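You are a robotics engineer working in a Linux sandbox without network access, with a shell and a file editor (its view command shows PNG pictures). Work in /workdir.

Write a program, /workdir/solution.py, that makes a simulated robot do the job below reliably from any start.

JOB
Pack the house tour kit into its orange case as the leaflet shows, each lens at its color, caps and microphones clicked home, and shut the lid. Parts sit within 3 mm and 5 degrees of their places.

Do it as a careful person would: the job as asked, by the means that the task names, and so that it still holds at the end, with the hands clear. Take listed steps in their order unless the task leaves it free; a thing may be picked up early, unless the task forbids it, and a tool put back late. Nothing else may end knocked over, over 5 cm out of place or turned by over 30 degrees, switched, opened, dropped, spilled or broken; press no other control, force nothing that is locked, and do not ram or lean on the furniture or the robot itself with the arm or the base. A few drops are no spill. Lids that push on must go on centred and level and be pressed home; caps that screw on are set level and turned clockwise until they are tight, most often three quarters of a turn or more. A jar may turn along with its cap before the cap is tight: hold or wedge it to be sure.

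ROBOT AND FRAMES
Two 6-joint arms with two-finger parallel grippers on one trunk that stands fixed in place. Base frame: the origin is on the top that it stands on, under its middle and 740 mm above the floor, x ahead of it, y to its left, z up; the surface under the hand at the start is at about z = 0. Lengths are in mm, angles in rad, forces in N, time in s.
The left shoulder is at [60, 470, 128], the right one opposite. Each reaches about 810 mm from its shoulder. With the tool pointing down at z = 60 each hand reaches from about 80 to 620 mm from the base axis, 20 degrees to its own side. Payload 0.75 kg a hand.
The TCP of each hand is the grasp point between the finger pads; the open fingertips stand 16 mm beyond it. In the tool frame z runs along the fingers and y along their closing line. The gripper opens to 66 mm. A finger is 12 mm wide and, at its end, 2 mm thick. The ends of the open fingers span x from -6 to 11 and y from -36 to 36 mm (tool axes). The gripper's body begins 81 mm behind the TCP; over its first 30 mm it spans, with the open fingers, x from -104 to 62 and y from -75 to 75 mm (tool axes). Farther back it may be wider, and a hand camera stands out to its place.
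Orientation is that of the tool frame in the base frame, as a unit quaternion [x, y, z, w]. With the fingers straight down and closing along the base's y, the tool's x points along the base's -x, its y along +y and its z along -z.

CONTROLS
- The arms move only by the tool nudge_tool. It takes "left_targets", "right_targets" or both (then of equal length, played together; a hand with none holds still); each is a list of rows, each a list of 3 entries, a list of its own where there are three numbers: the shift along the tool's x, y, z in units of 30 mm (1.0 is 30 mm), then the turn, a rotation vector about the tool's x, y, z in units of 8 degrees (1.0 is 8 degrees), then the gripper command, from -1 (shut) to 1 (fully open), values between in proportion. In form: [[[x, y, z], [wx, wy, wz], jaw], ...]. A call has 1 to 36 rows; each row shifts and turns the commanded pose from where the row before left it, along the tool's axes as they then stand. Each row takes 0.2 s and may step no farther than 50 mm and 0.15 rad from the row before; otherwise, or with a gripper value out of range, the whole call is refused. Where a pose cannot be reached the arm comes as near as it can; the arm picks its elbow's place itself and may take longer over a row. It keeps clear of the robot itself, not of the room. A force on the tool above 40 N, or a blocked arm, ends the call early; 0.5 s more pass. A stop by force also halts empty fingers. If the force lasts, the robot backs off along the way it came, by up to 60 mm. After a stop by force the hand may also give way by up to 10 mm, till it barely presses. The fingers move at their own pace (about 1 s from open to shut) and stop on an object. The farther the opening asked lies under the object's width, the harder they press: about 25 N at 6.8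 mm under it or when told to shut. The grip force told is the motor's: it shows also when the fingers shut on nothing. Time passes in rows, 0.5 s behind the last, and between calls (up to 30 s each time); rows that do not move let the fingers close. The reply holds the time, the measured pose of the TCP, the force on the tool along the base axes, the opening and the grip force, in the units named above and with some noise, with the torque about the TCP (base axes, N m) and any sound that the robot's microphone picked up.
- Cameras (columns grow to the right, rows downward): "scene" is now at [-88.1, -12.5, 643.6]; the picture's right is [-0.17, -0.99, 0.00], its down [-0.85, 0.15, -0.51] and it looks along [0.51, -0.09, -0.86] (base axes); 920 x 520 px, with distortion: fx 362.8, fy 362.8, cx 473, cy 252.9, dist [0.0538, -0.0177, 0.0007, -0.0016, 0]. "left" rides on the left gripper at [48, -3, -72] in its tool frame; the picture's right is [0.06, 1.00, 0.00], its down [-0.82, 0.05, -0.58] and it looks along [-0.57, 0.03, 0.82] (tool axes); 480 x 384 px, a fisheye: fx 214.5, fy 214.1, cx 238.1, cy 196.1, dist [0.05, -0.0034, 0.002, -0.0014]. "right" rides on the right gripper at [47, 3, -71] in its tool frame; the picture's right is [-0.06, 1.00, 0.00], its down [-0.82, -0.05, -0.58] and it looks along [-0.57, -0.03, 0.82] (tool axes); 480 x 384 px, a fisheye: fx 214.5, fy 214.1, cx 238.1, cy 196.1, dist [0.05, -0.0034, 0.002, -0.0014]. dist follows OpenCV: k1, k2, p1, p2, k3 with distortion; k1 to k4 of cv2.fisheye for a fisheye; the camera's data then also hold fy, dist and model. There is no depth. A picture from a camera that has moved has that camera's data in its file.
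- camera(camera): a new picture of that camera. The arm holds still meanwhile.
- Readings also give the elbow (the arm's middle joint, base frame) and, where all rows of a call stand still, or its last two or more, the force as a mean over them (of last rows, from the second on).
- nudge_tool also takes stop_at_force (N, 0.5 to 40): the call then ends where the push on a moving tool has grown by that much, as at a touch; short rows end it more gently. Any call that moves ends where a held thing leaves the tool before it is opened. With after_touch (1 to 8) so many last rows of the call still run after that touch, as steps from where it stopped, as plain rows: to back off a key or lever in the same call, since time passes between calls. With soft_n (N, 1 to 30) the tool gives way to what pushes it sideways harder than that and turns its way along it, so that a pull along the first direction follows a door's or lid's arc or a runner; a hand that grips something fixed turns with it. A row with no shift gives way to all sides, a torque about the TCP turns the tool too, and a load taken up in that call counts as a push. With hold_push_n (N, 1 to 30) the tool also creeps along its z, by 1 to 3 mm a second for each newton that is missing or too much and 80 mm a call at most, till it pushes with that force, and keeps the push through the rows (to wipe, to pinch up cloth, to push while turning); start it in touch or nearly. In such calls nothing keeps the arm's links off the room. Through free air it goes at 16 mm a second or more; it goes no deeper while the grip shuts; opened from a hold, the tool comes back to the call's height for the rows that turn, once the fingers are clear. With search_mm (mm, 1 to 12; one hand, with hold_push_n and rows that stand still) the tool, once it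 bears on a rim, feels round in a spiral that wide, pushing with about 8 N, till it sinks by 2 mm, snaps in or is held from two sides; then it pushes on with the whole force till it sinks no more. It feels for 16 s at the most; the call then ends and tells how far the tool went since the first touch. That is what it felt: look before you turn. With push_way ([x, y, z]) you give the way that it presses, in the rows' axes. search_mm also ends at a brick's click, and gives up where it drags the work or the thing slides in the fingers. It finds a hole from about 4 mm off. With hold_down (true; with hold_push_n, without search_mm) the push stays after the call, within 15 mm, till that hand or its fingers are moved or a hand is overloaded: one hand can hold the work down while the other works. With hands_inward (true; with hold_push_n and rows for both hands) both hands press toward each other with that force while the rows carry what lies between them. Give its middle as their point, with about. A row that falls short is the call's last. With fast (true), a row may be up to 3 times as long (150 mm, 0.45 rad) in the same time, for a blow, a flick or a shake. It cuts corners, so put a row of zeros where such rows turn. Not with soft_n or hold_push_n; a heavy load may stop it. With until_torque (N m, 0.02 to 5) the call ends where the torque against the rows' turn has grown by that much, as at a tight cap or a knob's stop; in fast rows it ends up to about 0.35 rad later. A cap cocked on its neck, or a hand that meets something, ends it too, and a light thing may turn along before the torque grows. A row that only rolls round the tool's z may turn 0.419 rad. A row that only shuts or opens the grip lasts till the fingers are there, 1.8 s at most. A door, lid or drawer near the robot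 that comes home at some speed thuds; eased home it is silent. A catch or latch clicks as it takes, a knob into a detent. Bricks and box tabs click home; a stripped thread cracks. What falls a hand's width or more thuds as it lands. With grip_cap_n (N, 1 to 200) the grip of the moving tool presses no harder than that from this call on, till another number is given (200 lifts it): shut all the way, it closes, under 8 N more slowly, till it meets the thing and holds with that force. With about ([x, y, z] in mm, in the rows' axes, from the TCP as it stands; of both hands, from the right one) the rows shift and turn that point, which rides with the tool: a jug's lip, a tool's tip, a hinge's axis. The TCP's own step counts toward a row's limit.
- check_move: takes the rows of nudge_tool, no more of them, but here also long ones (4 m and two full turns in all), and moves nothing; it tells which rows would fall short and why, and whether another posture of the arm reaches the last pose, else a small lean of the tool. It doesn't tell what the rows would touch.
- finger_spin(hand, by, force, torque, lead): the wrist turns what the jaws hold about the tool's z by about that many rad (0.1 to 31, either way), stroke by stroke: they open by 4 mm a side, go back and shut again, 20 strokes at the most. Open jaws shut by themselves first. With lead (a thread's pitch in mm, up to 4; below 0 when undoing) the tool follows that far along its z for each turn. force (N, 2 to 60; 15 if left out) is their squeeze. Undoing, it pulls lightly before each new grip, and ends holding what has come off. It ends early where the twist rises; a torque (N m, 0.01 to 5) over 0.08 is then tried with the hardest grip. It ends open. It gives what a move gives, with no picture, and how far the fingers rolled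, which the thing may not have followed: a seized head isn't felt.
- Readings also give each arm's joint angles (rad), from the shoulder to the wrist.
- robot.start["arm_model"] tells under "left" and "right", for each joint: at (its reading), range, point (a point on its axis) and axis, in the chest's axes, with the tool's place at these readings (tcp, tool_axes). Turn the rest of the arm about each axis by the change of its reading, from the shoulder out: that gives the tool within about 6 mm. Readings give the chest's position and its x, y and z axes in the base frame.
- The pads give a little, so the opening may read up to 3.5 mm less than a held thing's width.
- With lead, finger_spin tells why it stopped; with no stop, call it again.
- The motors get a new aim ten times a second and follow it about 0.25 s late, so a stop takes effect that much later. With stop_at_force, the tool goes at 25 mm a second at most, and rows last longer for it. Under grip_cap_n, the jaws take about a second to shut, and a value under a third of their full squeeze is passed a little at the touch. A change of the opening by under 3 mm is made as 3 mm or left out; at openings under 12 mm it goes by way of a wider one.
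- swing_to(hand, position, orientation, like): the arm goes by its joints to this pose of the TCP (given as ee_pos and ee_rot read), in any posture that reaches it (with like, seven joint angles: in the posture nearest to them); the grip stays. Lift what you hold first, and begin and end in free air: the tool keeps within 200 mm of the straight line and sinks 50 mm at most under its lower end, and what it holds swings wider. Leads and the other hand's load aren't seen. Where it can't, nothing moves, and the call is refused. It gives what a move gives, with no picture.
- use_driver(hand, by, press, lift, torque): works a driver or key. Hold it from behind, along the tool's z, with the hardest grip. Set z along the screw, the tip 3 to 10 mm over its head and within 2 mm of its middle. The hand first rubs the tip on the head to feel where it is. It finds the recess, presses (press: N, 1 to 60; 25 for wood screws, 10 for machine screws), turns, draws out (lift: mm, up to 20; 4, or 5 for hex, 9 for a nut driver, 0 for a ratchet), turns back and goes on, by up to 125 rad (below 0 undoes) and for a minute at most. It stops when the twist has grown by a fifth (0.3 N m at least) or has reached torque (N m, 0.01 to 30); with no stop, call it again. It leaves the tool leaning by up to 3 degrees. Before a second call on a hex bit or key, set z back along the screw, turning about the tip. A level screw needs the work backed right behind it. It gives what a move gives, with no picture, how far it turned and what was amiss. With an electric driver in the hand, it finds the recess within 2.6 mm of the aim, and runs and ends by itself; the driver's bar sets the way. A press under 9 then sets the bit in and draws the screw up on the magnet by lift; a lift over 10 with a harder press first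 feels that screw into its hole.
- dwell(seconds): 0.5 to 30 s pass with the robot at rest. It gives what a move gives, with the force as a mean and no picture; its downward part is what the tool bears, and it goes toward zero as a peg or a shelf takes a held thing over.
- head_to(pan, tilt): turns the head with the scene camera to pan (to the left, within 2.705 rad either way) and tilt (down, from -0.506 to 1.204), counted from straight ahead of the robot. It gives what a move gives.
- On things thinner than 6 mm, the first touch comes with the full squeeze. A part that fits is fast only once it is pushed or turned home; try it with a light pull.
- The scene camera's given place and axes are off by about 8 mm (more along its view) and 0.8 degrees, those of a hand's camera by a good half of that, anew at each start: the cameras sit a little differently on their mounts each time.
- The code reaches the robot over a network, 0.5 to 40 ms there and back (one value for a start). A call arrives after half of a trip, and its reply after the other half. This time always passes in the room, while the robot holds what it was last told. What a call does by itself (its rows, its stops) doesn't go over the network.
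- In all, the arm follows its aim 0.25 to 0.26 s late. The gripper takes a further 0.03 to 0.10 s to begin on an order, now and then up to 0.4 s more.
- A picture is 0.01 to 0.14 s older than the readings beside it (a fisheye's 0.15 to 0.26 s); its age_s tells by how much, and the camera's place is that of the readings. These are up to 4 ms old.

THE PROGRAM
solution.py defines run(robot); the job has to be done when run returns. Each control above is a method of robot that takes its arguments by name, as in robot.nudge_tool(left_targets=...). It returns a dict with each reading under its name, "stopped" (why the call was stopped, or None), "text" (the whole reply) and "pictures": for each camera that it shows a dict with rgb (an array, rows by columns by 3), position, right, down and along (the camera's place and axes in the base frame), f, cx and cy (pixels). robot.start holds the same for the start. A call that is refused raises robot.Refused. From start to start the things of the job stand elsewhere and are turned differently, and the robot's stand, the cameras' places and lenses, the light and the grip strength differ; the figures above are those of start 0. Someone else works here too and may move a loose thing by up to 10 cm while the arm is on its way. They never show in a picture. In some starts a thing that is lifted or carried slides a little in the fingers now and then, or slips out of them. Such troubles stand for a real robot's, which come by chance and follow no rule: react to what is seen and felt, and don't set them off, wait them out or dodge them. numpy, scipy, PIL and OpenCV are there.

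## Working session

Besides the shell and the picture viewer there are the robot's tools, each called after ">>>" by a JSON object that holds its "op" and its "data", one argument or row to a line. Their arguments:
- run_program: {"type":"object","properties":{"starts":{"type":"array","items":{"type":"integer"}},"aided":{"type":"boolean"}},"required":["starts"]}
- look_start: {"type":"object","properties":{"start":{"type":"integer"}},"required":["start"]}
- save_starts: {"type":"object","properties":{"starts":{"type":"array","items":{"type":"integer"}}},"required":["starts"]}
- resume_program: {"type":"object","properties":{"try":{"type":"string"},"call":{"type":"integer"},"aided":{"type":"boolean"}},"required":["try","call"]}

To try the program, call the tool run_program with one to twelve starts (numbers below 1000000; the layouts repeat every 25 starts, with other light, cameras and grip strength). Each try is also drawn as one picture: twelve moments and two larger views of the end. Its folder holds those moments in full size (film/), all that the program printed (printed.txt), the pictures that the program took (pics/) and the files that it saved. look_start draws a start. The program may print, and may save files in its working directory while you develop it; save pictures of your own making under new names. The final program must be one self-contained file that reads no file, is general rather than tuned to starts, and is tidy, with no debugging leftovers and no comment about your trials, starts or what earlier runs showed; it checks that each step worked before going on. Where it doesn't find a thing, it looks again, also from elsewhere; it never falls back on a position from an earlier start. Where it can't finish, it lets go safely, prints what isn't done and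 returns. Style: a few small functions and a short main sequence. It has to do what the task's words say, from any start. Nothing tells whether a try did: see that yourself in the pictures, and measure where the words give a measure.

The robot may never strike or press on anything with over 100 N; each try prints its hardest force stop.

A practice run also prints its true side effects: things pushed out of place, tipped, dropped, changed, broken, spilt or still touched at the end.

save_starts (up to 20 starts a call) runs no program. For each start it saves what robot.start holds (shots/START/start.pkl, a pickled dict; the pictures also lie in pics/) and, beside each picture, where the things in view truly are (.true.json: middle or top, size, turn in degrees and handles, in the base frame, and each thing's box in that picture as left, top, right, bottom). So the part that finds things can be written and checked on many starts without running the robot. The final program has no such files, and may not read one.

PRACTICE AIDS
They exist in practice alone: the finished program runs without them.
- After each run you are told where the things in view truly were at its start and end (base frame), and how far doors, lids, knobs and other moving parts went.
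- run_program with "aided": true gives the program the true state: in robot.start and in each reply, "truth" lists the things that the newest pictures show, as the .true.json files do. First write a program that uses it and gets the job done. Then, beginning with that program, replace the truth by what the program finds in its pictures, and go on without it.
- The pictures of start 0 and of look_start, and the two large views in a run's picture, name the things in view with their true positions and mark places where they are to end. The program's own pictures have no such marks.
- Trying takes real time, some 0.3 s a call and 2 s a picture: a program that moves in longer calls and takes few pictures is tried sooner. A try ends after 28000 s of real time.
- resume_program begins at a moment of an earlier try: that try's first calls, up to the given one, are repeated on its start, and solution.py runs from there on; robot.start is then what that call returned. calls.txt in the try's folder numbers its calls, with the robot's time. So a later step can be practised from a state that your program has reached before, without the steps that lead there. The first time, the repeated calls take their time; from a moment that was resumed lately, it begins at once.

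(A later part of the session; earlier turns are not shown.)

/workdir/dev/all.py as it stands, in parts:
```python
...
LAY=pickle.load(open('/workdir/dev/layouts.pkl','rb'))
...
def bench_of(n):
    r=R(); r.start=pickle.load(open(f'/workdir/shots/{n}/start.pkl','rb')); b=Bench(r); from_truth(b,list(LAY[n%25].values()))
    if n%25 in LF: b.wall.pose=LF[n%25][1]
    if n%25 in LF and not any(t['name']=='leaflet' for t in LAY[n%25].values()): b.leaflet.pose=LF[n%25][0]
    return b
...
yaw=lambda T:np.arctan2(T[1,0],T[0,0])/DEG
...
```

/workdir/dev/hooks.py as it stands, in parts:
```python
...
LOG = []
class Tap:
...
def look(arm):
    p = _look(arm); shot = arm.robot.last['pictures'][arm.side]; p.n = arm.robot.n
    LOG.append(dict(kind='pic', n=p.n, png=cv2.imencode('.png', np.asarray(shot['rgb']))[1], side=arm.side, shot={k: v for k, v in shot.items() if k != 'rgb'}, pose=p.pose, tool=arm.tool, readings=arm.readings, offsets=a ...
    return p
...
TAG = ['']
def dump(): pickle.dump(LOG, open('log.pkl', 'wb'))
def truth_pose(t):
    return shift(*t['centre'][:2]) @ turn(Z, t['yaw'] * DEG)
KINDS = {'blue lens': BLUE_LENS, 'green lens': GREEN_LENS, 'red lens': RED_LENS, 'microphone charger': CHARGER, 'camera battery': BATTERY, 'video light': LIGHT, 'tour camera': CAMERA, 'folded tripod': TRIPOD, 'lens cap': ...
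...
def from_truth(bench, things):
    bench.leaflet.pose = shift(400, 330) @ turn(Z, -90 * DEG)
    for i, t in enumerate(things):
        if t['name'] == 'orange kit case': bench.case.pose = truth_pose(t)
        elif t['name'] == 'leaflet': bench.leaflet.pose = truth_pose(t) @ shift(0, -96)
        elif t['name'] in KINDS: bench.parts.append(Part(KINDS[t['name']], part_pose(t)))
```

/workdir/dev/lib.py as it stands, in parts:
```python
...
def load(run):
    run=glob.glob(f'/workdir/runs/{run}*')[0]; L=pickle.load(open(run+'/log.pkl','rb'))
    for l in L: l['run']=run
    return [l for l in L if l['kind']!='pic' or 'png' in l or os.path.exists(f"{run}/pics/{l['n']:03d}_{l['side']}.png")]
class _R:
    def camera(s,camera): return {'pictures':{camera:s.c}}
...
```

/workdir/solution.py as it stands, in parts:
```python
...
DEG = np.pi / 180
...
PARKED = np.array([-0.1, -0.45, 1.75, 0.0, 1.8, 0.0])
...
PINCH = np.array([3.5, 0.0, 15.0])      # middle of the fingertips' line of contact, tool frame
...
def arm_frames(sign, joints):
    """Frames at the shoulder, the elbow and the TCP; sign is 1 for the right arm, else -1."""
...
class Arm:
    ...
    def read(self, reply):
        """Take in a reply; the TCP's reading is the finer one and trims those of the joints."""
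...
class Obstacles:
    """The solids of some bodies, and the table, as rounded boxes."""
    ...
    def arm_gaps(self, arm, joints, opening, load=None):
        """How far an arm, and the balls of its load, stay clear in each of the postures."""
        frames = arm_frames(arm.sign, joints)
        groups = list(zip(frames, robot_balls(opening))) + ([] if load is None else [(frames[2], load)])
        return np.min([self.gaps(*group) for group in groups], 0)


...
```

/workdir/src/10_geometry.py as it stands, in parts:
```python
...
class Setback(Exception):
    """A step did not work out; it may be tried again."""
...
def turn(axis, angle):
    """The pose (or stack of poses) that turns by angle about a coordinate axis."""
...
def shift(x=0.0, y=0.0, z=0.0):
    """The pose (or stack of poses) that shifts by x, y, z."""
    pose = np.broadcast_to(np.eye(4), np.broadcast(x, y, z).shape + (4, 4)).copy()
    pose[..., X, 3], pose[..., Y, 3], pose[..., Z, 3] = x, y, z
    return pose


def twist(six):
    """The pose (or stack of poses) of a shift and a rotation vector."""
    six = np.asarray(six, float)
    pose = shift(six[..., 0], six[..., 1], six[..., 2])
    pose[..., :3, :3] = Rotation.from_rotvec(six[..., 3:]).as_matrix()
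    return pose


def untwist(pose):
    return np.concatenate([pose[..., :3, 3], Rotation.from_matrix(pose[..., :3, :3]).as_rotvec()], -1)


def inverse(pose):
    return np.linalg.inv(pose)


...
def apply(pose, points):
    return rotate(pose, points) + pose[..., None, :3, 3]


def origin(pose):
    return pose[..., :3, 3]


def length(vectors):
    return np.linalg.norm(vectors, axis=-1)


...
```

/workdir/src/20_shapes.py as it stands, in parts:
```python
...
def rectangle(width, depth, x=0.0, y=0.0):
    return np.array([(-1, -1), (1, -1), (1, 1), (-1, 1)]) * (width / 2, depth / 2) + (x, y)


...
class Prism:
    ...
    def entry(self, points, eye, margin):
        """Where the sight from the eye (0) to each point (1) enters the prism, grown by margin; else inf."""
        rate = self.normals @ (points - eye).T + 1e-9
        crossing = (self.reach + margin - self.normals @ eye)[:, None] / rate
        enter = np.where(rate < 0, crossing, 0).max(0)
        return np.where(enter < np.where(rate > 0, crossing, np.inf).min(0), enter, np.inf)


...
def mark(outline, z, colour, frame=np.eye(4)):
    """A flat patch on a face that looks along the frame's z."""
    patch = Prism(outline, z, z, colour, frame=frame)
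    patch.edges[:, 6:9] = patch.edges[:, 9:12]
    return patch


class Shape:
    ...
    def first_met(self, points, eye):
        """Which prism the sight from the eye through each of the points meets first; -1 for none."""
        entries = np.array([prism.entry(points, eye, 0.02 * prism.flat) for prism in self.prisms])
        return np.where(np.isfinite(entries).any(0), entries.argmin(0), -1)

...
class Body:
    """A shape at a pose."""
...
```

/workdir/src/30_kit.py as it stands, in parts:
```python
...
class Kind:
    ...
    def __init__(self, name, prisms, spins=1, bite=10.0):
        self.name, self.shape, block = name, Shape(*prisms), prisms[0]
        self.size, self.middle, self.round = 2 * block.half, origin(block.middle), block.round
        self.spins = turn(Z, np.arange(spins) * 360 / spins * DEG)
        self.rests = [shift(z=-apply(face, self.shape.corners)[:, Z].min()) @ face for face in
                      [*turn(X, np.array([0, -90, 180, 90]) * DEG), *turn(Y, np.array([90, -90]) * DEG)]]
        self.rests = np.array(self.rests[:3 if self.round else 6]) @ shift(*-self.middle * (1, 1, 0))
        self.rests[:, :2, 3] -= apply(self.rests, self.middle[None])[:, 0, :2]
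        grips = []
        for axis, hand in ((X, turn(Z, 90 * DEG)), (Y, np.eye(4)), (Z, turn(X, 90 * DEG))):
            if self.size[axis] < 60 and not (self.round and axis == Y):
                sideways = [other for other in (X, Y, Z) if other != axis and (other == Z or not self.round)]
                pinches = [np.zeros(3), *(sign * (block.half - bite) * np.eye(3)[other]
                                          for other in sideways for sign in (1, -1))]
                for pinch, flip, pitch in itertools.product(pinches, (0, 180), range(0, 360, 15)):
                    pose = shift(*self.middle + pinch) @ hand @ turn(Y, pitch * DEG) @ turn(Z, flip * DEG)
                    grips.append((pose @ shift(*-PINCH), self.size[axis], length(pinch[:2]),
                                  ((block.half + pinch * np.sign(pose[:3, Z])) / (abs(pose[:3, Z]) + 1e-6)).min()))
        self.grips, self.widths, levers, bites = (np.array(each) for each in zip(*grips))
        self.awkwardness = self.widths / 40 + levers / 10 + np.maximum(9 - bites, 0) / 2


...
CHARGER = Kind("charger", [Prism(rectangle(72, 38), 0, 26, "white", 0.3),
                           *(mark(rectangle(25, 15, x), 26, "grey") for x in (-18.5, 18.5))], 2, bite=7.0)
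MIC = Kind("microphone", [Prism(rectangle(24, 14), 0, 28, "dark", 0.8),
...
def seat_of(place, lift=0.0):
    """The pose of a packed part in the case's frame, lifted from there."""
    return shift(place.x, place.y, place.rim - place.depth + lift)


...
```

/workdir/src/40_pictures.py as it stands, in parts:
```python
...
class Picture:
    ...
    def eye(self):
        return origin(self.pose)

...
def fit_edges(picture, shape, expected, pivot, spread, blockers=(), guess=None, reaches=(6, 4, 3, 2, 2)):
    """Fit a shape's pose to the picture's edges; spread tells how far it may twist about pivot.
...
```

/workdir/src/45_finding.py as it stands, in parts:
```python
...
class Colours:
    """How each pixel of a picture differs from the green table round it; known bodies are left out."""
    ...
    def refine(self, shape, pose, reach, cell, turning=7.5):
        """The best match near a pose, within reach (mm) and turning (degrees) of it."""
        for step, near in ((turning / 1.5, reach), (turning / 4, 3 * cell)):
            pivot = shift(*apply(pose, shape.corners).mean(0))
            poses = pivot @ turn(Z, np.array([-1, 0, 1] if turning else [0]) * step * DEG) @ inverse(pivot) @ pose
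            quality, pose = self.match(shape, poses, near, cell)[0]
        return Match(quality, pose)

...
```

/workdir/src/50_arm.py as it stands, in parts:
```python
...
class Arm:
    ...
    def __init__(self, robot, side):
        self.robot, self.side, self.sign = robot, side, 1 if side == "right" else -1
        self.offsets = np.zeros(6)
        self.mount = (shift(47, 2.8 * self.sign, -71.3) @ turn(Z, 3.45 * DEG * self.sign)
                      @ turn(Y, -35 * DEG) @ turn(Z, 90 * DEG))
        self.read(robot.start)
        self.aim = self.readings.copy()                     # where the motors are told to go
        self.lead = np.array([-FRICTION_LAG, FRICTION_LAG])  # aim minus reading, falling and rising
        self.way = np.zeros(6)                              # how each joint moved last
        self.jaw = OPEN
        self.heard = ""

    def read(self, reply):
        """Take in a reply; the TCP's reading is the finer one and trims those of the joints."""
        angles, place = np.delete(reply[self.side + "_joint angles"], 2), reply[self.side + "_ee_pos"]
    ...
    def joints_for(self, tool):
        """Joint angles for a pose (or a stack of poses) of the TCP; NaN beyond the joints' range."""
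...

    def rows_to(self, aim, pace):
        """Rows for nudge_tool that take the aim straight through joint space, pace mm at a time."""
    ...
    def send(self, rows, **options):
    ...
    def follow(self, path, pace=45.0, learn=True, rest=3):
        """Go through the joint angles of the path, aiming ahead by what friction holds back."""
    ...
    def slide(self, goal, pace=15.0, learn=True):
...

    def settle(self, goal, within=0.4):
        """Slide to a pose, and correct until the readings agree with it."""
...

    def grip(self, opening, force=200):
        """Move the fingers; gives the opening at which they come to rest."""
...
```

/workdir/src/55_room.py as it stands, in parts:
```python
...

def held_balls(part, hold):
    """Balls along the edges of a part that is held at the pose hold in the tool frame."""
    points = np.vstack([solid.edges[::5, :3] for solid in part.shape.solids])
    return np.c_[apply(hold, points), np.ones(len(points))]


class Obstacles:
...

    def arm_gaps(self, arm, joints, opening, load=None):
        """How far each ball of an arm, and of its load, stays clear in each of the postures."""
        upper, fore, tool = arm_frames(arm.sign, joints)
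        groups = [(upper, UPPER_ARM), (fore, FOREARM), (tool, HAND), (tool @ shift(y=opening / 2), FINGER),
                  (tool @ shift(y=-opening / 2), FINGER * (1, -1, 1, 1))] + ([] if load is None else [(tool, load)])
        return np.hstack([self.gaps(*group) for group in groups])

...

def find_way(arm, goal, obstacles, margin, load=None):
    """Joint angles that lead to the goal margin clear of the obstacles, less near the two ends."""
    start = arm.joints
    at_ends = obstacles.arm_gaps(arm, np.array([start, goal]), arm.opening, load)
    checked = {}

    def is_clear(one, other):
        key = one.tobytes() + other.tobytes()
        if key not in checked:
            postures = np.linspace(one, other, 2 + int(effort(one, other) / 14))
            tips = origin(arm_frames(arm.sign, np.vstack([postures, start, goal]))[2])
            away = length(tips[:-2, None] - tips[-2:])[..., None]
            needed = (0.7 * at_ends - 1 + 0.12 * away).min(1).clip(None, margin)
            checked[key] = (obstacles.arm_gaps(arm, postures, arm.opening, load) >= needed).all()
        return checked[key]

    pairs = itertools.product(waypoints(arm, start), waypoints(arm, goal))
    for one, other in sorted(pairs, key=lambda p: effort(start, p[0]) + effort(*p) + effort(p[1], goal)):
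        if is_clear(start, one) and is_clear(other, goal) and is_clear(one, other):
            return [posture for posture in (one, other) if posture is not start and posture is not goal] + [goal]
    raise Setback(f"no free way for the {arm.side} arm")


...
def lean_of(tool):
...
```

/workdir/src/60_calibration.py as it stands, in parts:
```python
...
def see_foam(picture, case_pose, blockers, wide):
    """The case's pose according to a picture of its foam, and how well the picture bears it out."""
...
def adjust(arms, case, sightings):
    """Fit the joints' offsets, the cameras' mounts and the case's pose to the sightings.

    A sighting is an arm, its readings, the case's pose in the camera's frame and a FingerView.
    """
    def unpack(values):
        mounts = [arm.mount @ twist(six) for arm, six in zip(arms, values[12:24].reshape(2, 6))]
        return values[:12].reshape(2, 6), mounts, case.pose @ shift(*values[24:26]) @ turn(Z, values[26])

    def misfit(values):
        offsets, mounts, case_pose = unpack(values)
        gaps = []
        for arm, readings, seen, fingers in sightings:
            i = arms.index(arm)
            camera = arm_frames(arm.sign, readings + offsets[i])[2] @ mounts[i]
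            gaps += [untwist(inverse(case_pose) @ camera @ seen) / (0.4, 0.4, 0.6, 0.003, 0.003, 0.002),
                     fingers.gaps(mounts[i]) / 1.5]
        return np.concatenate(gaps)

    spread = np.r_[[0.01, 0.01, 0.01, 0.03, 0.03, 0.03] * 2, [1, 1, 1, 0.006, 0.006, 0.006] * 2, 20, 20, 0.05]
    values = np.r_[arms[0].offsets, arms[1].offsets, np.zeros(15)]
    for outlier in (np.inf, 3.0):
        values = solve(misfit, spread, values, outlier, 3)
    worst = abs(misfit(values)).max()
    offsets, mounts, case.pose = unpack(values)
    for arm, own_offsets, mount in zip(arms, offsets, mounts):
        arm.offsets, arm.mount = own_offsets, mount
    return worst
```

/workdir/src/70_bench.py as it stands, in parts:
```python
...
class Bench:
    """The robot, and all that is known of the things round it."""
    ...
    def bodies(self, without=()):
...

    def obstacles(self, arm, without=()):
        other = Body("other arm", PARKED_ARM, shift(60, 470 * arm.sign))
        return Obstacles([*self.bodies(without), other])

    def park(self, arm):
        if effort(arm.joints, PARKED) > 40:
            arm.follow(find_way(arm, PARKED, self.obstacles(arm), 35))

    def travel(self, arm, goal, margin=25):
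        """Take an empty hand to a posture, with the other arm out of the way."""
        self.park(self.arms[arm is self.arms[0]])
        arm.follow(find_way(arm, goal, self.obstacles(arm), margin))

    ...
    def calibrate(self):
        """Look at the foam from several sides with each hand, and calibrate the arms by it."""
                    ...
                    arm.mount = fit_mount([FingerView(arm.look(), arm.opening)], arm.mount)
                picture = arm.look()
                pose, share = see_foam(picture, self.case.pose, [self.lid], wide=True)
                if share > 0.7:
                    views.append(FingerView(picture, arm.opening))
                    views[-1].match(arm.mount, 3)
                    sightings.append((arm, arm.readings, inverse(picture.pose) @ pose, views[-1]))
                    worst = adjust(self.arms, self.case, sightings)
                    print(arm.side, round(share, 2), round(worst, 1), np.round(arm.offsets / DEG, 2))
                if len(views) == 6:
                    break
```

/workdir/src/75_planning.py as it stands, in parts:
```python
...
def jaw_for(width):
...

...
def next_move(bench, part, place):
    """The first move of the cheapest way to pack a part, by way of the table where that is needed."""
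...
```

```bash
cd /workdir && cat dev/all.py dev/hooks.py dev/lib.py dev/x2.py dev/parttest.py dev/plandiag.py dev/plantest.py
```

```text
exec(open('/workdir/dev/lib.py').read()); exec(open('/workdir/dev/hooks.py').read())
LAY=pickle.load(open('/workdir/dev/layouts.pkl','rb'))
LF=pickle.load(open('/workdir/dev/leaflets.pkl','rb')) if os.path.exists('/workdir/dev/leaflets.pkl') else {}
class R: pass
def bench_of(n):
    r=R(); r.start=pickle.load(open(f'/workdir/shots/{n}/start.pkl','rb')); b=Bench(r); from_truth(b,list(LAY[n%25].values()))
    if n%25 in LF: b.wall.pose=LF[n%25][1]
    if n%25 in LF and not any(t['name']=='leaflet' for t in LAY[n%25].values()): b.leaflet.pose=LF[n%25][0]
    return b
COL=dict(table=(0,90,0),dark=(110,110,110),white=(255,255,255),yellow=(255,255,0),teal=(0,180,180),blue=(50,80,255),green=(80,255,80),red=(255,0,0),cyan=(255,0,255),orange=(255,128,0))
def cmap(c): 
    L=np.array([c.like[k] for k in COL]); return np.array(list(COL.values()))[L.argmax(0)]*L.max(0)[...,None]*(.4+.6*c.open[...,None])
def start_picture(n):
    b=bench_of(n); p=Picture(b.robot.start['pictures']['scene'])
    for a in b.arms:
        u,f,t=arm_frames(a.sign,a.joints)
        for T,B in ((u,np.vstack([UPPER_ARM,[(0,0,60,50),(0,0,120,50),(60,0,300,55)]])),(f,FOREARM),(t,HAND),(t@shift(y=33),FINGER),(t@shift(y=-33),FINGER*(1,-1,1,1))):
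            for c,r in zip(apply(T,B[:,:3]),B[:,3]):
                if dot(c-p.eye,p.pose[:3,2])>60: cv2.circle(p.blind,tuple(p.project(c).astype(int).tolist()),int((r+10)*p.focus[0]/dot(c-p.eye,p.pose[:3,2])*1.15),1,-1)
    return b,p
yaw=lambda T:np.arctan2(T[1,0],T[0,0])/DEG
wrap=lambda a,m=360:(a+m/2)%m-m/2

# ---------------------------------------------------------------- dev hooks
import pickle, time, traceback, sys
np.set_printoptions(precision=2, suppress=True, linewidth=200)
LOG = []
class Tap:
    def __init__(s, robot):
        s.r = robot; s.start = robot.start; s.Refused = robot.Refused; s.n = 0; s.truth = robot.start.get('truth'); s.t = 0; s.last = None
    def __getattr__(s, name):
        f = getattr(s.r, name)
        def call(**k):
            t0 = time.time(); d = f(**k); s.n += 1; s.last = d
            if d.get('truth'): s.truth = d['truth']
            s.t = d.get('t', s.t)
            LOG.append(dict(kind='call', n=s.n, name=name, real=time.time() - t0, args={a: (len(b) if 'targets' in a else b) for a, b in k.items()}, reply={a: b for a, b in d.items() if a != 'pictures'}))
            return d
        return call
_look = Arm.look
def look(arm):
    p = _look(arm); shot = arm.robot.last['pictures'][arm.side]; p.n = arm.robot.n
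    LOG.append(dict(kind='pic', n=p.n, png=cv2.imencode('.png', np.asarray(shot['rgb']))[1], side=arm.side, shot={k: v for k, v in shot.items() if k != 'rgb'}, pose=p.pose, tool=arm.tool, readings=arm.readings, offsets=arm.offsets, mount=arm.mount, opening=arm.opening, tag=TAG[0], truth=arm.robot.last.get('truth')))
    return p
Arm.look = look
TAG = ['']
def dump(): pickle.dump(LOG, open('log.pkl', 'wb'))
def truth_pose(t):
    return shift(*t['centre'][:2]) @ turn(Z, t['yaw'] * DEG)
KINDS = {'blue lens': BLUE_LENS, 'green lens': GREEN_LENS, 'red lens': RED_LENS, 'microphone charger': CHARGER, 'camera battery': BATTERY, 'video light': LIGHT, 'tour camera': CAMERA, 'folded tripod': TRIPOD, 'lens cap': CAP, 'clip microphone': MIC}
def part_pose(t):
    T = truth_pose(t); k = KINDS[t['name']]; c = {'folded tripod': (14.5, 0, 0), 'tour camera': (0, -4.5, 0)}.get(t['name'], (0, 0, 0))
    if t['tilt'] > 45: return T @ turn(Z, 180 * DEG) @ k.rests[1]
    return T @ shift(-c[0], -c[1], t['foot_top_z'][0])
def from_truth(bench, things):
    bench.leaflet.pose = shift(400, 330) @ turn(Z, -90 * DEG)
    for i, t in enumerate(things):
        if t['name'] == 'orange kit case': bench.case.pose = truth_pose(t)
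        elif t['name'] == 'leaflet': bench.leaflet.pose = truth_pose(t) @ shift(0, -96)
        elif t['name'] in KINDS: bench.parts.append(Part(KINDS[t['name']], part_pose(t)))
import pickle,glob,sys,time,json,os
exec(''.join(open(f).read()+'\n\n' for f in sorted(glob.glob('/workdir/src/*.py'))))
np.set_printoptions(precision=2,suppress=True,linewidth=200)
def overlay(pic,sets,s=2,crop=None,gamma=1,rot=True):
    im=cv2.resize((255*(np.clip(pic.rgb,0,255)/255)**gamma).astype(np.uint8),None,fx=s,fy=s,interpolation=cv2.INTER_CUBIC)
    for P,col in zip(sets,[(0,255,255),(255,0,255),(255,255,0),(255,0,0),(0,0,255)]*9):
        if len(P):
            for p in (pic.project(P)+.5)*s-.5:
                if abs(p).max()<1e4: cv2.circle(im,(int(p[0]*16),int(p[1]*16)),9,col,-1,cv2.LINE_AA,4)
    if crop is not None:
        c,r=crop; c=(pic.project(np.array(c,float))*s).astype(int); r=int(r*s); im=cv2.copyMakeBorder(im,2*r,2*r,2*r,2*r,0); c=np.clip(c,-r,np.array(im.shape[1::-1])-3*r); im=im[c[1]+r:c[1]+3*r,c[0]+r:c[0]+3*r]
    return im[::-1,::-1] if pic.fisheye and rot else im
def show(ims,cols=3,out='/workdir/v/a.png'):
    h=max(i.shape[0] for i in ims); w=max(i.shape[1] for i in ims); W=np.zeros((h*((len(ims)+cols-1)//cols),w*cols,3),np.uint8)
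    for k,i in enumerate(ims):
        if i.ndim==2: i=np.dstack([i]*3)
        W[k//cols*h:k//cols*h+i.shape[0],k%cols*w:k%cols*w+i.shape[1]]=np.clip(i,0,255)
    cv2.imwrite(out,W[...,::-1])
from PIL import Image
def load(run):
    run=glob.glob(f'/workdir/runs/{run}*')[0]; L=pickle.load(open(run+'/log.pkl','rb'))
    for l in L: l['run']=run
    return [l for l in L if l['kind']!='pic' or 'png' in l or os.path.exists(f"{run}/pics/{l['n']:03d}_{l['side']}.png")]
class _R:
    def camera(s,camera): return {'pictures':{camera:s.c}}
def arm_of(l):
    a=Arm.__new__(Arm); a.robot=_R(); a.side=l['side']; a.sign=1 if a.side=='right' else -1
    for k in ('readings','offsets','mount','opening'): setattr(a,k,l[k])
    a.robot.c=dict(l['shot'],rgb=cv2.imdecode(l['png'],1) if 'png' in l else np.array(Image.open(f"{l['run']}/pics/{l['n']:03d}_{l['side']}.png").convert('RGB'))); return a
def pic_of(l): return arm_of(l).look()
def run(robot):
    robot = Tap(robot); b = Bench(robot); t0 = time.time(); print('t0', time.strftime('%X'))
    try:
        from_truth(b, robot.start['truth'])
        TAG[0] = 'cal'; b.calibrate(); print('cal', robot.n, robot.t, time.time() - t0, origin(b.case.pose))
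        arm = b.arms[1]
        for spot in ((330, -460, 110), (380, -60 - 470 + 390, 110) if 0 else (600, -440, 110)):
            T = shift(*spot) @ turn(Z, 0.3) @ DOWN; b.travel(arm, arm.joints_for(T)); base = arm.aim.copy(); out = []
            amp = np.array([.012, .03, .03, .016, .016, .016])
            for k in np.r_[np.linspace(0, 1, 4)[1:], np.linspace(1, -1, 15)[1:], np.linspace(-1, 1, 15)[1:]]:
                arm.send(arm.rows_to(base + amp * k, 20) + arm.rows_to(arm.aim, 1) * 2); out.append((arm.aim.copy(), arm.readings.copy(), robot.last))
            LOG.append(dict(kind='loop', data=out))
        print(robot.n, robot.t, time.time() - t0, time.strftime('%X'))
    except Exception: traceback.print_exc(file=sys.stdout)
    dump()
exec(open('/workdir/dev/all.py').read())
import collections
ALL=list(dict.fromkeys(p.kind for p in PLACES)); F={}; Q=[]
for n in range(int(sys.argv[1]),int(sys.argv[2])):
    b,p=start_picture(n); tc=b.case.pose; tl=b.leaflet.pose; true=b.parts; b.parts=[]; b.case.pose,_=find_case(p); b.leaflet.pose=b.wall.pose=None
    b.leaflet.pose,_=find_leaflet(p,b.bodies()); b.wall.pose=find_wall(p,b.bodies()); fix=tc@inverse(b.case.pose); F[n]=(fix@b.leaflet.pose,fix@b.wall.pose)
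    t0=time.time(); c=Colours(p,b.bodies(),5); found=find_parts(c,ALL,lambda k:k.rests[[int(k is MIC)]]); need=collections.Counter(pl.kind for pl in PLACES); got=[]; o=''; mid=lambda k,T:apply(T,k.middle[None])[0]
    for m,k in found:
        if need[k] and m.quality>.6 and all(length((mid(k,m.pose)-mid(k2,m2.pose))[:2])>28 for m2,k2 in got): got.append((m,k)); need[k]-=1
    hit=set(); errs=[]
    for m,k in got:
        T=fix@m.pose; t=min(true,key=lambda t:length(mid(t.kind,t.pose)-mid(k,T))); d=length(mid(t.kind,t.pose)-mid(k,T))
        if t.kind is k and d<25:
            hit.add(t); errs.append(d); Q.append((k.name,m.quality)); R_=(T@inverse(t.pose)); dy=wrap(yaw(R_),360/len(k.spins))
            if abs(dy)>20: o+=f' [{k.name} yaw {dy:.0f} q{m.quality:.2f}]'
        else: o+=f' [FALSE {k.name} q{m.quality:.2f} at {origin(T)[:2].round()} near {t.name} {d:.0f}]'
    for t in true:
        if t not in hit:
            vis=np.mean(p.lookup(c.open,p.project(apply(inverse(fix)@t.pose,t.shape.edges[:,:3]))))
            if vis>.7: o+=f' [MISS {t.name} vis {vis:.2f}]'
    print(n,f'{time.time()-t0:.0f}s case {length(origin(tc)-origin(b.case.pose)):.0f} lf {length(origin(tl)-origin(F[n][0])):.0f} wall {F[n][1][0,3]:.0f} {yaw(F[n][1]):.0f} n={len(hit)} err {np.mean(errs):.0f}/{max(errs):.0f}',o)
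for k in ALL: print(k.name,np.percentile([q for nm,q in Q if nm==k.name],[0,5,25,50,75]) if any(nm==k.name for nm,q in Q) else 0)
if sys.argv[1:3]==['0','25']: pickle.dump(F,open('/workdir/dev/leaflets.pkl','wb'))
exec(open('/workdir/dev/all.py').read())
def why(b,p,pose,heights,spread):
    k=p.kind; tools=pose@k.spins[:,None]@k.grips; fit=(abs(tools[...,Z,Y])<.2)&(lean_of(tools)<62*DEG)&(k.awkwardness<5); op=np.broadcast_to(np.minimum(k.widths+spread,OPEN),fit.shape)[fit]; tools=tools[fit]; out=''
    for arm in b.arms:
        J=[arm.joints_for(shift(z=h)@tools) for h in heights]; ok=~np.isnan(J).any((0,2))
        if not ok.any(): out+=f' {arm.side}: no IK'; continue
        G=np.min([b.obstacles(arm,[p]).arm_gaps(arm,j[ok],op[ok]) for j in J],0); R=G/LEAST_GAPS; i=R.min(1).argmax(); bi=R[i].argmin()
        balls=np.vstack([UPPER_ARM,FOREARM,HAND,FINGER,FINGER]); out+=f' {arm.side}: {ok.sum()} IK, best room {R[i].min():.2f} lean {lean_of(tools[ok][i])/DEG:.0f} ball {bi} {balls[bi].round()} gap {G[i,bi]:.1f}'
    return out
for n in range(25):
    b=bench_of(n)
    for pl in PLACES:
        ps=[p for p in b.parts if p.kind is pl.kind and p.place is None]
        if not ps: continue
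        p=ps[0]; seat=b.case.pose@seat_of(pl,4*pl.clicks)
        if np.isinf(grip_costs(b,p,p.pose[None],(0,HOVER),18,1)[0].min()): print(n,p.name,'PICK',origin(p.pose).round(),why(b,p,p.pose,(0,HOVER),18))
        if np.isinf(grip_costs(b,p,seat[None],(0,pl.depth+5,pl.depth+30),8,1)[0].min()): print(n,p.name,'SEAT',origin(seat).round(),why(b,p,seat,(0,pl.depth+5,pl.depth+30),8))
        p.pose=b.case.pose@seat_of(pl); p.place=pl
exec(open('/workdir/dev/all.py').read())
if 1:
if __name__=='__main__':
  for n in map(int,sys.argv[1:]):
    b=bench_of(n); t0=time.time(); out=[]
    for pl in PLACES:
        ps=[p for p in b.parts if p.kind is pl.kind and p.place is None]
        if not ps: out.append('-'); continue
        p=ps[0]; o=pl.kind.name[:4]+':'
        for k in range(5):
            try: m,via=next_move(b,p,pl)
            except Setback: o+='NONE'; break
            T=m.target if via else b.case.pose@seat_of(pl)@m.target
            o+=f"{m.arm.side[0]}{m.width:.0f}({lean_of(p.pose@m.grip)/DEG:.0f}>{lean_of(T@m.grip)/DEG:.0f},{m.cost:.0f})"; p.pose=T
            if not via: break
        p.pose=b.case.pose@seat_of(pl); p.place=pl; out.append(o)
    print(n,f'{time.time()-t0:.0f}s',*out)
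```

```bash
cd /workdir && python3 - <<'E'
import re
def sub(f,a,b):
    s=open(f).read(); assert a in s,(f,a); open(f,'w').write(s.replace(a,b))
sub('src/20_shapes.py','''entries = np.array([prism.entry(points, eye, 0.02 * prism.flat) for prism in self.prisms])''','''entries = np.array([prism.entry(points, eye, 0.02 * i * prism.flat) for i, prism in enumerate(self.prisms)])''')
sub('src/30_kit.py','''mark(rectangle(25, 15, x), 26, "grey")''','''mark(rectangle(25, 15, x), 26, "dark")''')
sub('src/60_calibration.py','[0.01, 0.01, 0.01, 0.03, 0.03, 0.03] * 2','[0.015, 0.015, 0.015, 0.05, 0.05, 0.05] * 2')
sub('src/70_bench.py','''np.round(arm.offsets / DEG, 2))''','''np.round(arm.offsets / DEG, 2))  #DBG''')
E
cat > build.py <<'E'
import sys,glob
s='\n\n'.join(open(f).read() for f in sorted(glob.glob('/workdir/src/*.py')))
if len(sys.argv)==1: s=''.join(l for l in s.splitlines(True) if '#DBG' not in l)
for f in sys.argv[1:]: s+='\n\n'+open('/workdir/dev/'+f+'.py').read()
open('/workdir/solution.py','w').write(s); compile(s,'solution.py','exec'); print(len(s.splitlines()),'lines')
E
cat > dev/ed.py <<'E'
def sub(f,a,b,n=1):
    import glob
    f=glob.glob('/workdir/src/'+f+'*')[0] if '/' not in f else f
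    s=open(f).read(); assert s.count(a)>=1,(f,a); assert n==0 or s.count(a)==n,(f,a,s.count(a)); open(f,'w').write(s.replace(a,b))
def cut(f,a,b,new):
    import glob
    f=glob.glob('/workdir/src/'+f+'*')[0] if '/' not in f else f
    s=open(f).read(); i=s.index(a); j=len(s) if b is None else s.index(b,i+1); open(f,'w').write(s[:i]+new+s[j:])
E
cat > /tmp/t.py <<'E'
exec(open('/workdir/dev/all.py').read())
lf=pickle.load(open('/workdir/dev/lf_found.pkl','rb')); print(type(lf), len(lf))
for n in range(65):
    b=bench_of(n); b.leaflet.pose=lf[n%25]; o=''
    for a in b.arms:
        ob=Obstacles(b.bodies()); j0=a.joints
        up=np.r_[j0[0],j0[1]-0.35,j0[2:]]
        g0=ob.arm_gaps(a,j0[None],66).min()
        g1=ob.arm_gaps(a,np.linspace(j0,PARKED,30),66).min()
        P=np.vstack([np.linspace(j0,up,10),np.linspace(up,PARKED,30)])
        g2=ob.arm_gaps(a,P,66).min(); z=arm_frames(a.sign,P)[2][10:,2,3].min()
        if min(g1,g2)<45: o+=f' {a.side} {g0:.0f} direct {g1:.0f} up {g2:.0f} zmin {z:.0f} j {j0}'
    if o and n<25 or n>60: print(n,o)
print(LAY[1].keys()); print(list(LAY[1].values())[3])
E
python3 /tmp/t.py
```

```text
<class 'dict'> 25
4  right 47 direct 25 up 47 zmin 305 j [1.12 0.78 0.37 0.   2.   1.11]
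13  right 50 direct 38 up 50 zmin 305 j [1.12 0.78 0.38 0.   2.   1.11]
61 
62 
63  right 50 direct 38 up 50 zmin 305 j [1.11 0.73 0.47 0.   1.96 1.11]
64 
dict_keys([('orange kit case', (339.0, -28.0, 18.0)), ('blue lens', (259.0, 257.0, 17.0)), ('green lens', (120.0, 277.0, 15.0)), ('red lens', (204.0, 196.0, 21.0)), ('camera battery', (432.0, -335.0, 20.0)), ('camera battery', (261.0, -230.0, 20.0)), ('video light', (522.0, -258.0, 21.0)), ('tour camera', (343.0, -227.0, 21.0)), ('folded tripod', (434.0, 268.0, 14.0)), ('lens cap', (184.0, 78.0, 6.0)), ('lens cap', (364.0, 183.0, 6.0)), ('lens cap', (218.0, 376.0, 6.0)), ('clip microphone', (168.0, -224.0, 7.0)), ('clip microphone', (165.0, -313.0, 7.0)), ('kit case lid', (478.0, -24.0, 122.0)), ('leaflet', (581.0, 297.0, 133.0))])
{'name': 'red lens', 'centre': [204.0, 196.0, 21.0], 'size': [34.0, 34.0, 42.0], 'yaw': -124.0, 'tilt': 0, 'foot_top_z': [0.0, 42.0], 'box': [211, 43, 234, 66]}
```

View /workdir/start0/pics/000_scene.png

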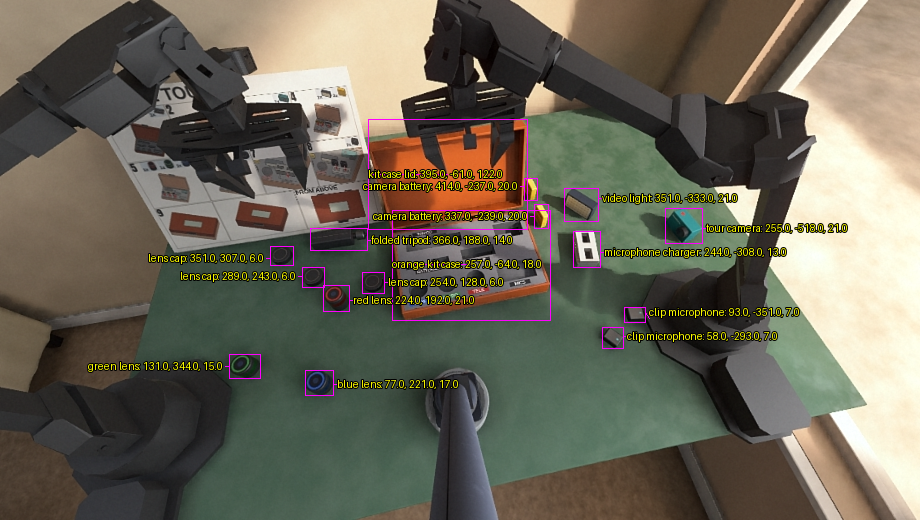

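```bash
cd /workdir && python3 - <<'E'
exec(open('dev/ed.py').read())
sub('50_','''        self.heard = ""

''','''        self.heard = ""
        self.held = self.hold = None                        # the part in the hand, and its pose there

''')
sub('55_','''def held_balls(part, hold):
    """Balls along the edges of a part that is held at the pose hold in the tool frame."""
    points = np.vstack([solid.edges[::5, :3] for solid in part.shape.solids])
    return np.c_[apply(hold, points), np.ones(len(points))]
''','''def held_balls(arm):
    """Balls along the edges of the part in an arm's hand, in the tool frame."""
    points = np.vstack([solid.edges[::5, :3] for solid in arm.held.shape.solids])
    return np.c_[apply(arm.hold, points), np.ones(len(points))]
''')
sub('55_','''    def arm_gaps(self, arm, joints, opening, load=None):
        """How far each ball of an arm, and of its load, stays clear in each of the postures."""''','''    def arm_gaps(self, arm, joints, opening, laden=False):
        """How far each ball of an arm, and of its load if laden, stays clear in each of the postures."""''')
sub('55_','''+ ([] if load is None else [(tool, load)])''','''+ ([(tool, held_balls(arm))] if laden else [])''')
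sub('55_','def find_way(arm, goal, obstacles, margin, load=None):','def find_way(arm, goal, obstacles, margin):')
sub('55_','''    start = arm.joints
''','''    start, laden = arm.joints, arm.held is not None
''')
sub('55_','arm.opening, load)','arm.opening, laden)',2)
sub('70_','"""Take an empty hand to a posture','"""Take a hand to a posture')
sub('70_','''    def park(self, arm):''','''    def clear_view(self):
        """Raise both hands above everything on the table, and park them at the sides."""
        for arm in self.arms:
            arm.follow([arm.joints - (0, 0.35, 0, 0, 0, 0), PARKED], rest=0, learn=False)
        self.robot.head_to(pan=0.0, tilt=1.05)

    def park(self, arm):''')
sub('30_','''        self.spins = turn(''','''        self.centre = (self.shape.low + self.shape.high) / 2
        self.spins = turn(''')
E
cat > src/80_handling.py <<'E'
# ---------------------------------------------------------------- handling the parts

AT_PINCH = shift(*PINCH)


def apart(pose, other):
    """How far (mm) and by what angle (degrees) two poses differ."""
    six = untwist(inverse(pose) @ other)
    return length(six[:3]), length(six[3:]) / DEG


def examine(bench, arm, part):
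    """Fix the pose of a loose part by a picture from close by."""
    picture, others, kind = arm.look(), bench.bodies([part]), part.kind
    colours = Colours(picture, others)
    centre = shift(*apply(part.pose, kind.centre[None])[0])
    ways = [part.pose] + [centre @ turn(Z, 180 * DEG) @ inverse(centre) @ part.pose] * (len(kind.spins) == 1)
    matches = [colours.refine(part.shape, way, 25, 1.0, 0 if kind.round else 7.5) for way in ways]
    quality, pose = matches[-1] if matches[-1].quality > matches[0].quality + 0.02 else matches[0]
    fitted, share = fit_edges(picture, part.shape, pose, shift(*origin(pose)),
                              (3, 3, 3, 0.005, 0.005, 0 if kind.round else 0.05), others)
    say('examine', part.name, [round(float(m.quality), 2) for m in matches], round(share, 2), origin(fitted) - origin(part.pose))  #DBG
    if quality < 0.55 or share < 0.4:
        part.pose = None
        raise Setback(f"the {part.name} is not where it was seen")
    part.pose = fitted


def see_hold(arm, picture):
    """Correct the pose of the part in the hand by a picture of that hand's camera."""
    pose, share = fit_edges(picture, arm.held.shape, arm.tool @ arm.hold, arm.tool @ AT_PINCH,
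                            (1.5, 0.3, 1.5, 0.005, 0.03, 0.005), reaches=(4, 3, 2, 2))
    say('hold', round(share, 2), untwist(inverse(arm.tool @ AT_PINCH) @ pose @ inverse(arm.hold) @ AT_PINCH) * (1, 1, 1, 57, 57, 57))  #DBG
    arm.hold = inverse(arm.tool) @ pose
    return share


def take(bench, move):
    """Pick a part up with the planned grip."""
    arm, part, planned = move.arm, move.part, move.part.pose
    arm.grip(jaw_for(move.width))
    bench.travel(arm, arm.joints_for(shift(z=HOVER) @ planned @ move.grip))
    examine(bench, arm, part)
    if max(apart(planned, part.pose)) > 20:
        raise Setback(f"the {part.name} lies otherwise than it seemed to")
    goal = part.pose @ move.grip
    arm.settle(shift(z=HOVER * 0.6) @ goal, 1.5)
    arm.settle(goal, 1.0)
    off_grip = untwist(inverse(arm.tool @ AT_PINCH) @ goal @ AT_PINCH) * (1, 0, 1, 0, 1, 0)
    width = arm.grip(0)
    say('grip', move.width, width, off_grip)  #DBG
    if not -5 < width - move.width < 2:
        let_go(arm, jaw_for(move.width))
        raise Setback(f"the grip missed the {part.name}")
    arm.held, arm.hold, part.pose = part, AT_PINCH @ twist(off_grip) @ inverse(move.grip @ AT_PINCH), None
    arm.slide(shift(z=HOVER) @ arm.tool)
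    see_hold(arm, arm.look())


def let_go(arm, opening):
    """Open the fingers and lift the hand."""
    arm.grip(opening)
    arm.held = None
    arm.slide(shift(z=HOVER) @ arm.tool)


def put_down(bench, move):
    """Set the part in the hand on the table."""
    arm = move.arm
    goal = move.target @ inverse(arm.hold)
    bench.travel(arm, arm.joints_for(shift(z=HOVER) @ goal))
    see_hold(arm, arm.look())
    goal = move.target @ inverse(arm.hold)
    arm.settle(shift(z=7) @ goal, 1.0)
    lower(arm, 14)
    move.part.pose = arm.tool @ arm.hold
    let_go(arm, jaw_for(move.width))


def lower(arm, depth, step=2.0, lag=1.6):
    """Lower the hand by depth, or until it lags behind because it bears on something; gives how far it sank."""
    start = arm.tool
    aims = arm.aim + np.array([arm.joints_for(shift(z=-d) @ start) for d in np.arange(step, depth + step, step)]) - arm.joints
    for i, aim in enumerate(aims):
        arm.send(arm.rows_to(aim, 5))
        sunk = (origin(start) - origin(arm.tool))[Z]
        say('  lower', (i + 1) * step, origin(arm.tool) - origin(start), arm.force, 'click' in arm.heard)  #DBG
        if (i + 1) * step - sunk > lag:
            break
    return sunk


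def line_up(bench, arm, seat, lifts):
    """Bring the part in the hand over its seat, looking from each of the lifts above it."""
    case_pose = bench.case.pose
    for i, lift in enumerate(lifts):
        if i:
            arm.settle(case_pose @ shift(z=lift) @ seat @ inverse(arm.hold))
        picture = arm.look()
        see_hold(arm, picture)
        blockers = [bench.lid, Body("held", arm.held.shape, arm.tool @ arm.hold), *bench.packed(case_pose)]
        case_pose, share = see_foam(picture, case_pose, blockers, wide=False)
        miss = untwist(inverse(case_pose @ shift(z=lift) @ seat) @ arm.tool @ arm.hold)
        say('line up', lift, round(share, 2), untwist(inverse(case_pose @ seat @ inverse(shift(*origin(seat))) @ inverse(seat) @ seat) * 0 + np.eye(4))[:0], rel(case_pose, arm.tool @ arm.hold, seat), true_rel(arm, seat))  #DBG
    return case_pose


def insert(bench, move, place):
    """Put the part in the hand into its place."""
    arm, seat = move.arm, seat_of(place) @ move.target
    bench.travel(arm, arm.joints_for(bench.case.pose @ shift(z=place.depth + 30) @ seat @ inverse(arm.hold)), 20)
    case_pose = line_up(bench, arm, seat, place.depth + np.array([30, 10, 3]))
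    for attempt in range(4):
        arm.settle(case_pose @ shift(z=place.depth + 1.5) @ seat @ inverse(arm.hold), 0.3)
        say('settled', rel(case_pose, arm.tool @ arm.hold, seat))  #DBG
        arm.heard = ""
        sunk = lower(arm, place.depth + 14, lag=6 if place.clicks else 3)
        case_pose = line_up(bench, arm, seat, [0])
        if sunk > 5:
            break
        arm.slide(shift(z=6) @ arm.tool)
    move.part.pose, move.part.place = bench.case.pose @ seat, place
    let_go(arm, move.width + 8)
    arm.look()
    say('released', true_rel(arm, seat, move.part))  #DBG
E
python3 - <<'E'
exec(open('/workdir/dev/ed.py').read())
sub('80_',"untwist(inverse(case_pose @ seat @ inverse(shift(*origin(seat))) @ inverse(seat) @ seat) * 0 + np.eye(4))[:0], ","")
sub('70_','''    def obstacles(self''','''    def packed(self, case_pose):
        """The packed parts, as they lie if the case has this pose."""
        moved = case_pose @ inverse(self.case.pose)
        return [Body(part.name, part.shape, moved @ part.pose) for part in self.parts if part.place]

    def obstacles(self''')
E
cat >> dev/hooks.py <<'E'
def say(*a): print(f'[{CUR[0].n if CUR else 0}]', *[np.round(x, 1) if isinstance(x, np.ndarray) else x for x in a], flush=True)
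CUR = []
def rel(case_pose, pose, seat):
    D = inverse(case_pose) @ pose; return np.r_[origin(D) - origin(seat), untwist(D @ inverse(seat))[3:] / DEG]
def true_rel(arm, seat, part=None):
    part = part or arm.held; T = arm.robot.last.get('truth') or []; c = [t for t in T if t['name'] == 'orange kit case']; ps = [t for t in T if KINDS.get(t['name']) is part.kind]
    if not c or not ps: return 'T?'
    C = truth_pose(c[0]); t = min(ps, key=lambda t: length(apply(inverse(C), np.array([t['centre']]))[0] - origin(seat) - (0, 0, 20)))
    d = apply(inverse(C), np.array([t['centre']]))[0] - apply(seat, part.kind.centre[None])[0]; m = 360 / len(part.kind.spins)
    return f"T {d[0]:.1f} {d[1]:.1f} z{t['foot_top_z'][0] - seat[2, 3]:.1f} yaw {0 if part.kind.round else (t['yaw'] - c[0]['yaw'] + m / 2) % m - m / 2:.0f} tilt {t['tilt']}"
def scene_log(robot):
    shot = robot.camera(camera='scene')['pictures']['scene']
    LOG.append(dict(kind='scene', png=cv2.imencode('.png', np.asarray(shot['rgb']))[1], shot={k: v for k, v in shot.items() if k != 'rgb'}, truth=robot.last.get('truth')))
E
cat > dev/x3.py <<'E'
def run(robot):
    robot = Tap(robot); CUR.append(robot); b = Bench(robot); t0 = time.time()
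    try:
        b.clear_view(); scene_log(robot)
        from_truth(b, robot.truth); lf = b.leaflet.pose; b.wall.pose = shift(lf[0, 3] + 190) @ turn(Z, -90 * DEG)
        TAG[0] = 'cal'; old = b.case.pose; b.calibrate(); say('cal', robot.t, time.time() - t0, origin(b.case.pose) - origin(old))
        for place in PLACES:
            ps = [p for p in b.parts if p.kind is place.kind and p.place is None and p.pose is not None]
            if not ps: continue
            part = ps[0]; TAG[0] = part.name
            try:
                for k in range(4):
                    move, via = next_move(b, part, place); say('MOVE', part.name, move.arm.side, move.width, 'via' if via else '', round(lean_of(part.pose @ move.grip) / DEG), robot.t)
                    take(b, move)
                    if via: put_down(b, move)
                    else: insert(b, move, place); break
            except Setback as e:
                say('SETBACK', e)
                if any(a.held for a in b.arms): break
        for a in b.arms: b.park(a)
        print(robot.n, robot.t, time.time() - t0)
    except Exception: traceback.print_exc(file=sys.stdout)
    dump()
E
python3 build.py hooks x3 && cat > /tmp/t.py <<'E'
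exec(open('/workdir/dev/all.py').read())
print({n:len(bench_of(n).parts) for n in range(25)})
for n in (2,5,7,8,10,11): b=bench_of(n); print(n,origin(b.case.pose),round(yaw(b.case.pose)))
E
python3 /tmp/t.py
```

```text
1376 lines
{0: 14, 1: 13, 2: 14, 3: 14, 4: 14, 5: 13, 6: 14, 7: 14, 8: 13, 9: 14, 10: 13, 11: 14, 12: 14, 13: 14, 14: 13, 15: 14, 16: 14, 17: 13, 18: 14, 19: 14, 20: 12, 21: 14, 22: 14, 23: 14, 24: 14}
2 [284.  29.   0.] -111
5 [351.   3.   0.] -159
7 [345.  24.   0.] -89
8 [336. -91.   0.] -98
10 [341. -35.   0.] -79
11 [352.  58.   0.] -93
```

>>> {"op": "run_program", "data": {
  "starts": [7],
  "aided": true
}}

```text
start 7: the program ran to its end; ended at 1069 s after 874 calls; force stops 1, the hardest at 40 N; side effects: none; picture: runs/014_start7/film.png
truly, at the start (base frame, mm): orange kit case middle [345.0, 24.0, 18.0], turned -89.0 degrees; blue lens middle [76.0, 257.0, 17.0], turned 142.0 degrees; green lens middle [158.0, 310.0, 15.0], turned -98.0 degrees; red lens middle [115.0, 121.0, 21.0], turned 171.0 degrees; microphone charger middle [338.0, -425.0, 13.0], turned -55.0 degrees; camera battery middle [487.0, -295.0, 20.0], turned -2.0 degrees; camera battery middle [212.0, -108.0, 20.0], turned -155.0 degrees; video light middle [249.0, -210.0, 21.0], turned -178.0 degrees; tour camera middle [325.0, -258.0, 21.0], turned -6.0 degrees; folded tripod middle [399.0, 384.0, 14.0], turned 85.0 degrees; lens cap middle [265.0, 220.0, 6.0], turned 173.0 degrees; lens cap middle [341.0, 288.0, 6.0], turned -72.0 degrees; lens cap middle [255.0, 389.0, 6.0], turned 15.0 degrees; clip microphone middle [132.0, -299.0, 7.0], turned -93.0 degrees; clip microphone middle [219.0, -400.0, 7.0], turned 100.0 degrees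; kit case lid middle [484.0, 26.0, 122.0], turned to 105.0 degrees (shut 0.0, open 105.0)
truly, at the end (base frame, mm): orange kit case middle [345.0, 24.0, 18.0], turned -89.0 degrees; blue lens middle [297.0, 128.0, 35.0], turned 76.0 degrees; green lens middle [121.0, 229.0, 15.0], turned -110.0 degrees; red lens middle [297.0, 19.0, 31.0], turned 92.0 degrees; microphone charger middle [299.0, -61.0, 33.0], turned 91.0 degrees; camera battery middle [393.0, 377.0, 20.0], turned -45.0 degrees; camera battery middle [349.0, 79.0, 31.0], turned 90.0 degrees; video light middle [353.0, 2.0, 43.0], turned -90.0 degrees; tour camera middle [391.0, -70.0, 45.0], turned -87.0 degrees; folded tripod middle [397.0, 86.0, 34.0], turned -89.0 degrees; lens cap middle [296.0, 128.0, 51.0], turned 180.0 degrees; lens cap middle [297.0, 73.0, 42.0], turned -104.0 degrees; lens cap middle [297.0, 19.0, 51.0], turned -30.0 degrees; clip microphone middle [299.0, -40.0, 52.0], turned 91.0 degrees; clip microphone middle [219.0, -400.0, 7.0], turned 100.0 degrees; leaflet middle [604.0, 307.0, 133.0], turned -90.0 degrees
truly, parts that move: kit case lid turns from 0 (shut) to 105 (open) degrees: 105 at the start, 105 to 105 on the way, 105 at the end
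.94 [ 0.4 -0.  -1.5  0.4 -0.1 -0. ]
[798] line up 44 0.93 [-2.3 -3.6 46.7  0.9 -0.1  0.6] T -0.4 -4.2 z49.0 yaw -180 tilt 3
[805] hold 1.0 [-0.2  0.   1.   0.   0.3  0. ]
[805] line up 24 0.94 [-0.4 -0.1 24.4 -0.1 -0.2  0.1] T 1.7 -0.2 z27.0 yaw -180 tilt 3
[812] hold 0.97 [ 0.3  0.  -0.1 -0.   1.  -0. ]
[812] line up 17 0.95 [ 0.9  0.3 17.5 -0.1 -1.2 -0.2] T 2.7 -0.2 z20.0 yaw 179 tilt 4
[817] settled [ 0.1  0.  15.8 -0.   0.  -0.1]
[818]   lower 2.0 [0.2 0.3 0.2] [ 2.6  3.8 -0.7] False
[819]   lower 4.0 [-0.1  0.5 -0.8] [1.2 3.3 0.1] False
[820]   lower 6.0 [-0.1  0.3 -2.4] [2.2 2.8 0. ] False
[821]   lower 8.0 [ 0.2  0.8 -2.4] [ 1.5  3.  -0.5] False
[822]   lower 10.0 [-0.   0.4 -4.2] [1.5 3.  0.8] False
[823]   lower 12.0 [ 0.2  0.7 -4.2] [1.2 1.4 1.1] False
[824] hold 0.81 [-0.1 -0.  -0.3  0.  -0.7 -0. ]
[824] line up 0 0.96 [-0.9  0.2 11.6  0.5  1.3 -0.1] T 0.7 -0.2 z14.0 yaw 179 tilt 5
[831] settled [-1.5  0.1 17.9  0.1  0.3  0.1]
[832]   lower 2.0 [-0.   0.1  0.4] [ 1.9  0.7 -1.1] False
[833]   lower 4.0 [0.5 0.8 0.5] [1.9 2.5 0.1] False
[834]   lower 6.0 [1.2 2.4 0.3] [2.1 2.9 0.1] False
[835] hold 0.75 [-0.1  0.1  0.1 -0.1 -0.3  0.1]
[835] line up 0 0.94 [-3.9  1.4 18.3  0.4  1.2  0.2] T -2.3 1.9 z20.0 yaw -180 tilt 5
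[842] settled [ 1.8 -1.4 15.  -0.4 -0.3 -0. ]
[843]   lower 2.0 [-0.1  0.   0.1] [ 2.3  3.3 -0.8] False
[844]   lower 4.0 [ 0.1  0.3 -0.1] [1.3 4.6 0.1] False
[845]   lower 6.0 [ 0.4  0.8 -0.4] [ 1.2  4.1 -0.2] False
[846]   lower 8.0 [ 0.1  0.6 -1.9] [1.9 2.8 0.2] False
[847] hold 0.78 [-0.  -0.2  0.1  0.2 -0.1 -0. ]
[847] line up 0 0.94 [-0.1 -0.7 13.3 -0.1  0.3 -0. ] T 1.7 -1.2 z15.0 yaw 179 tilt 4
[854] settled [ 0.9  0.8 15.9  0.3 -0.  -0.2]
[855]   lower 2.0 [-0.2  0.1 -0.5] [1.9 3.6 0.4] False
[856]   lower 4.0 [-0.   0.4 -1. ] [ 2.9  3.5 -0.5] False
[857]   lower 6.0 [ 0.5  1.  -1.6] [2.4 3.5 0.6] False
[858]   lower 8.0 [ 0.6  1.2 -2.3] [ 0.2  2.9 -0.6] False
[859]   lower 10.0 [ 0.2  0.8 -3.8] [0.9 1.8 0.4] False
[860] hold 0.72 [-0.1  0.2  0.1 -0.2 -0.1  0.1]
[860] line up 0 0.96 [-0.2  1.  11.5  0.4  0.6 -0.2] T 1.7 0.8 z14.0 yaw 179 tilt 4
[864] released T -3.3 0.9 z2.0 yaw -180 tilt 40
[864] MOVE microphone right 24.0 via 30 1053.2
[867] examine microphone [0.92, 0.88] 0.79 [ 1.1 -2.6 -4.8]
[873] SETBACK the right arm was stopped: stopped in row 3 (right hand): the force on the tool passed its limit at 40 N (the readings are from after the stop); the commanded pose is now the measured one
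874 1069.2 1671.4545233249664
```

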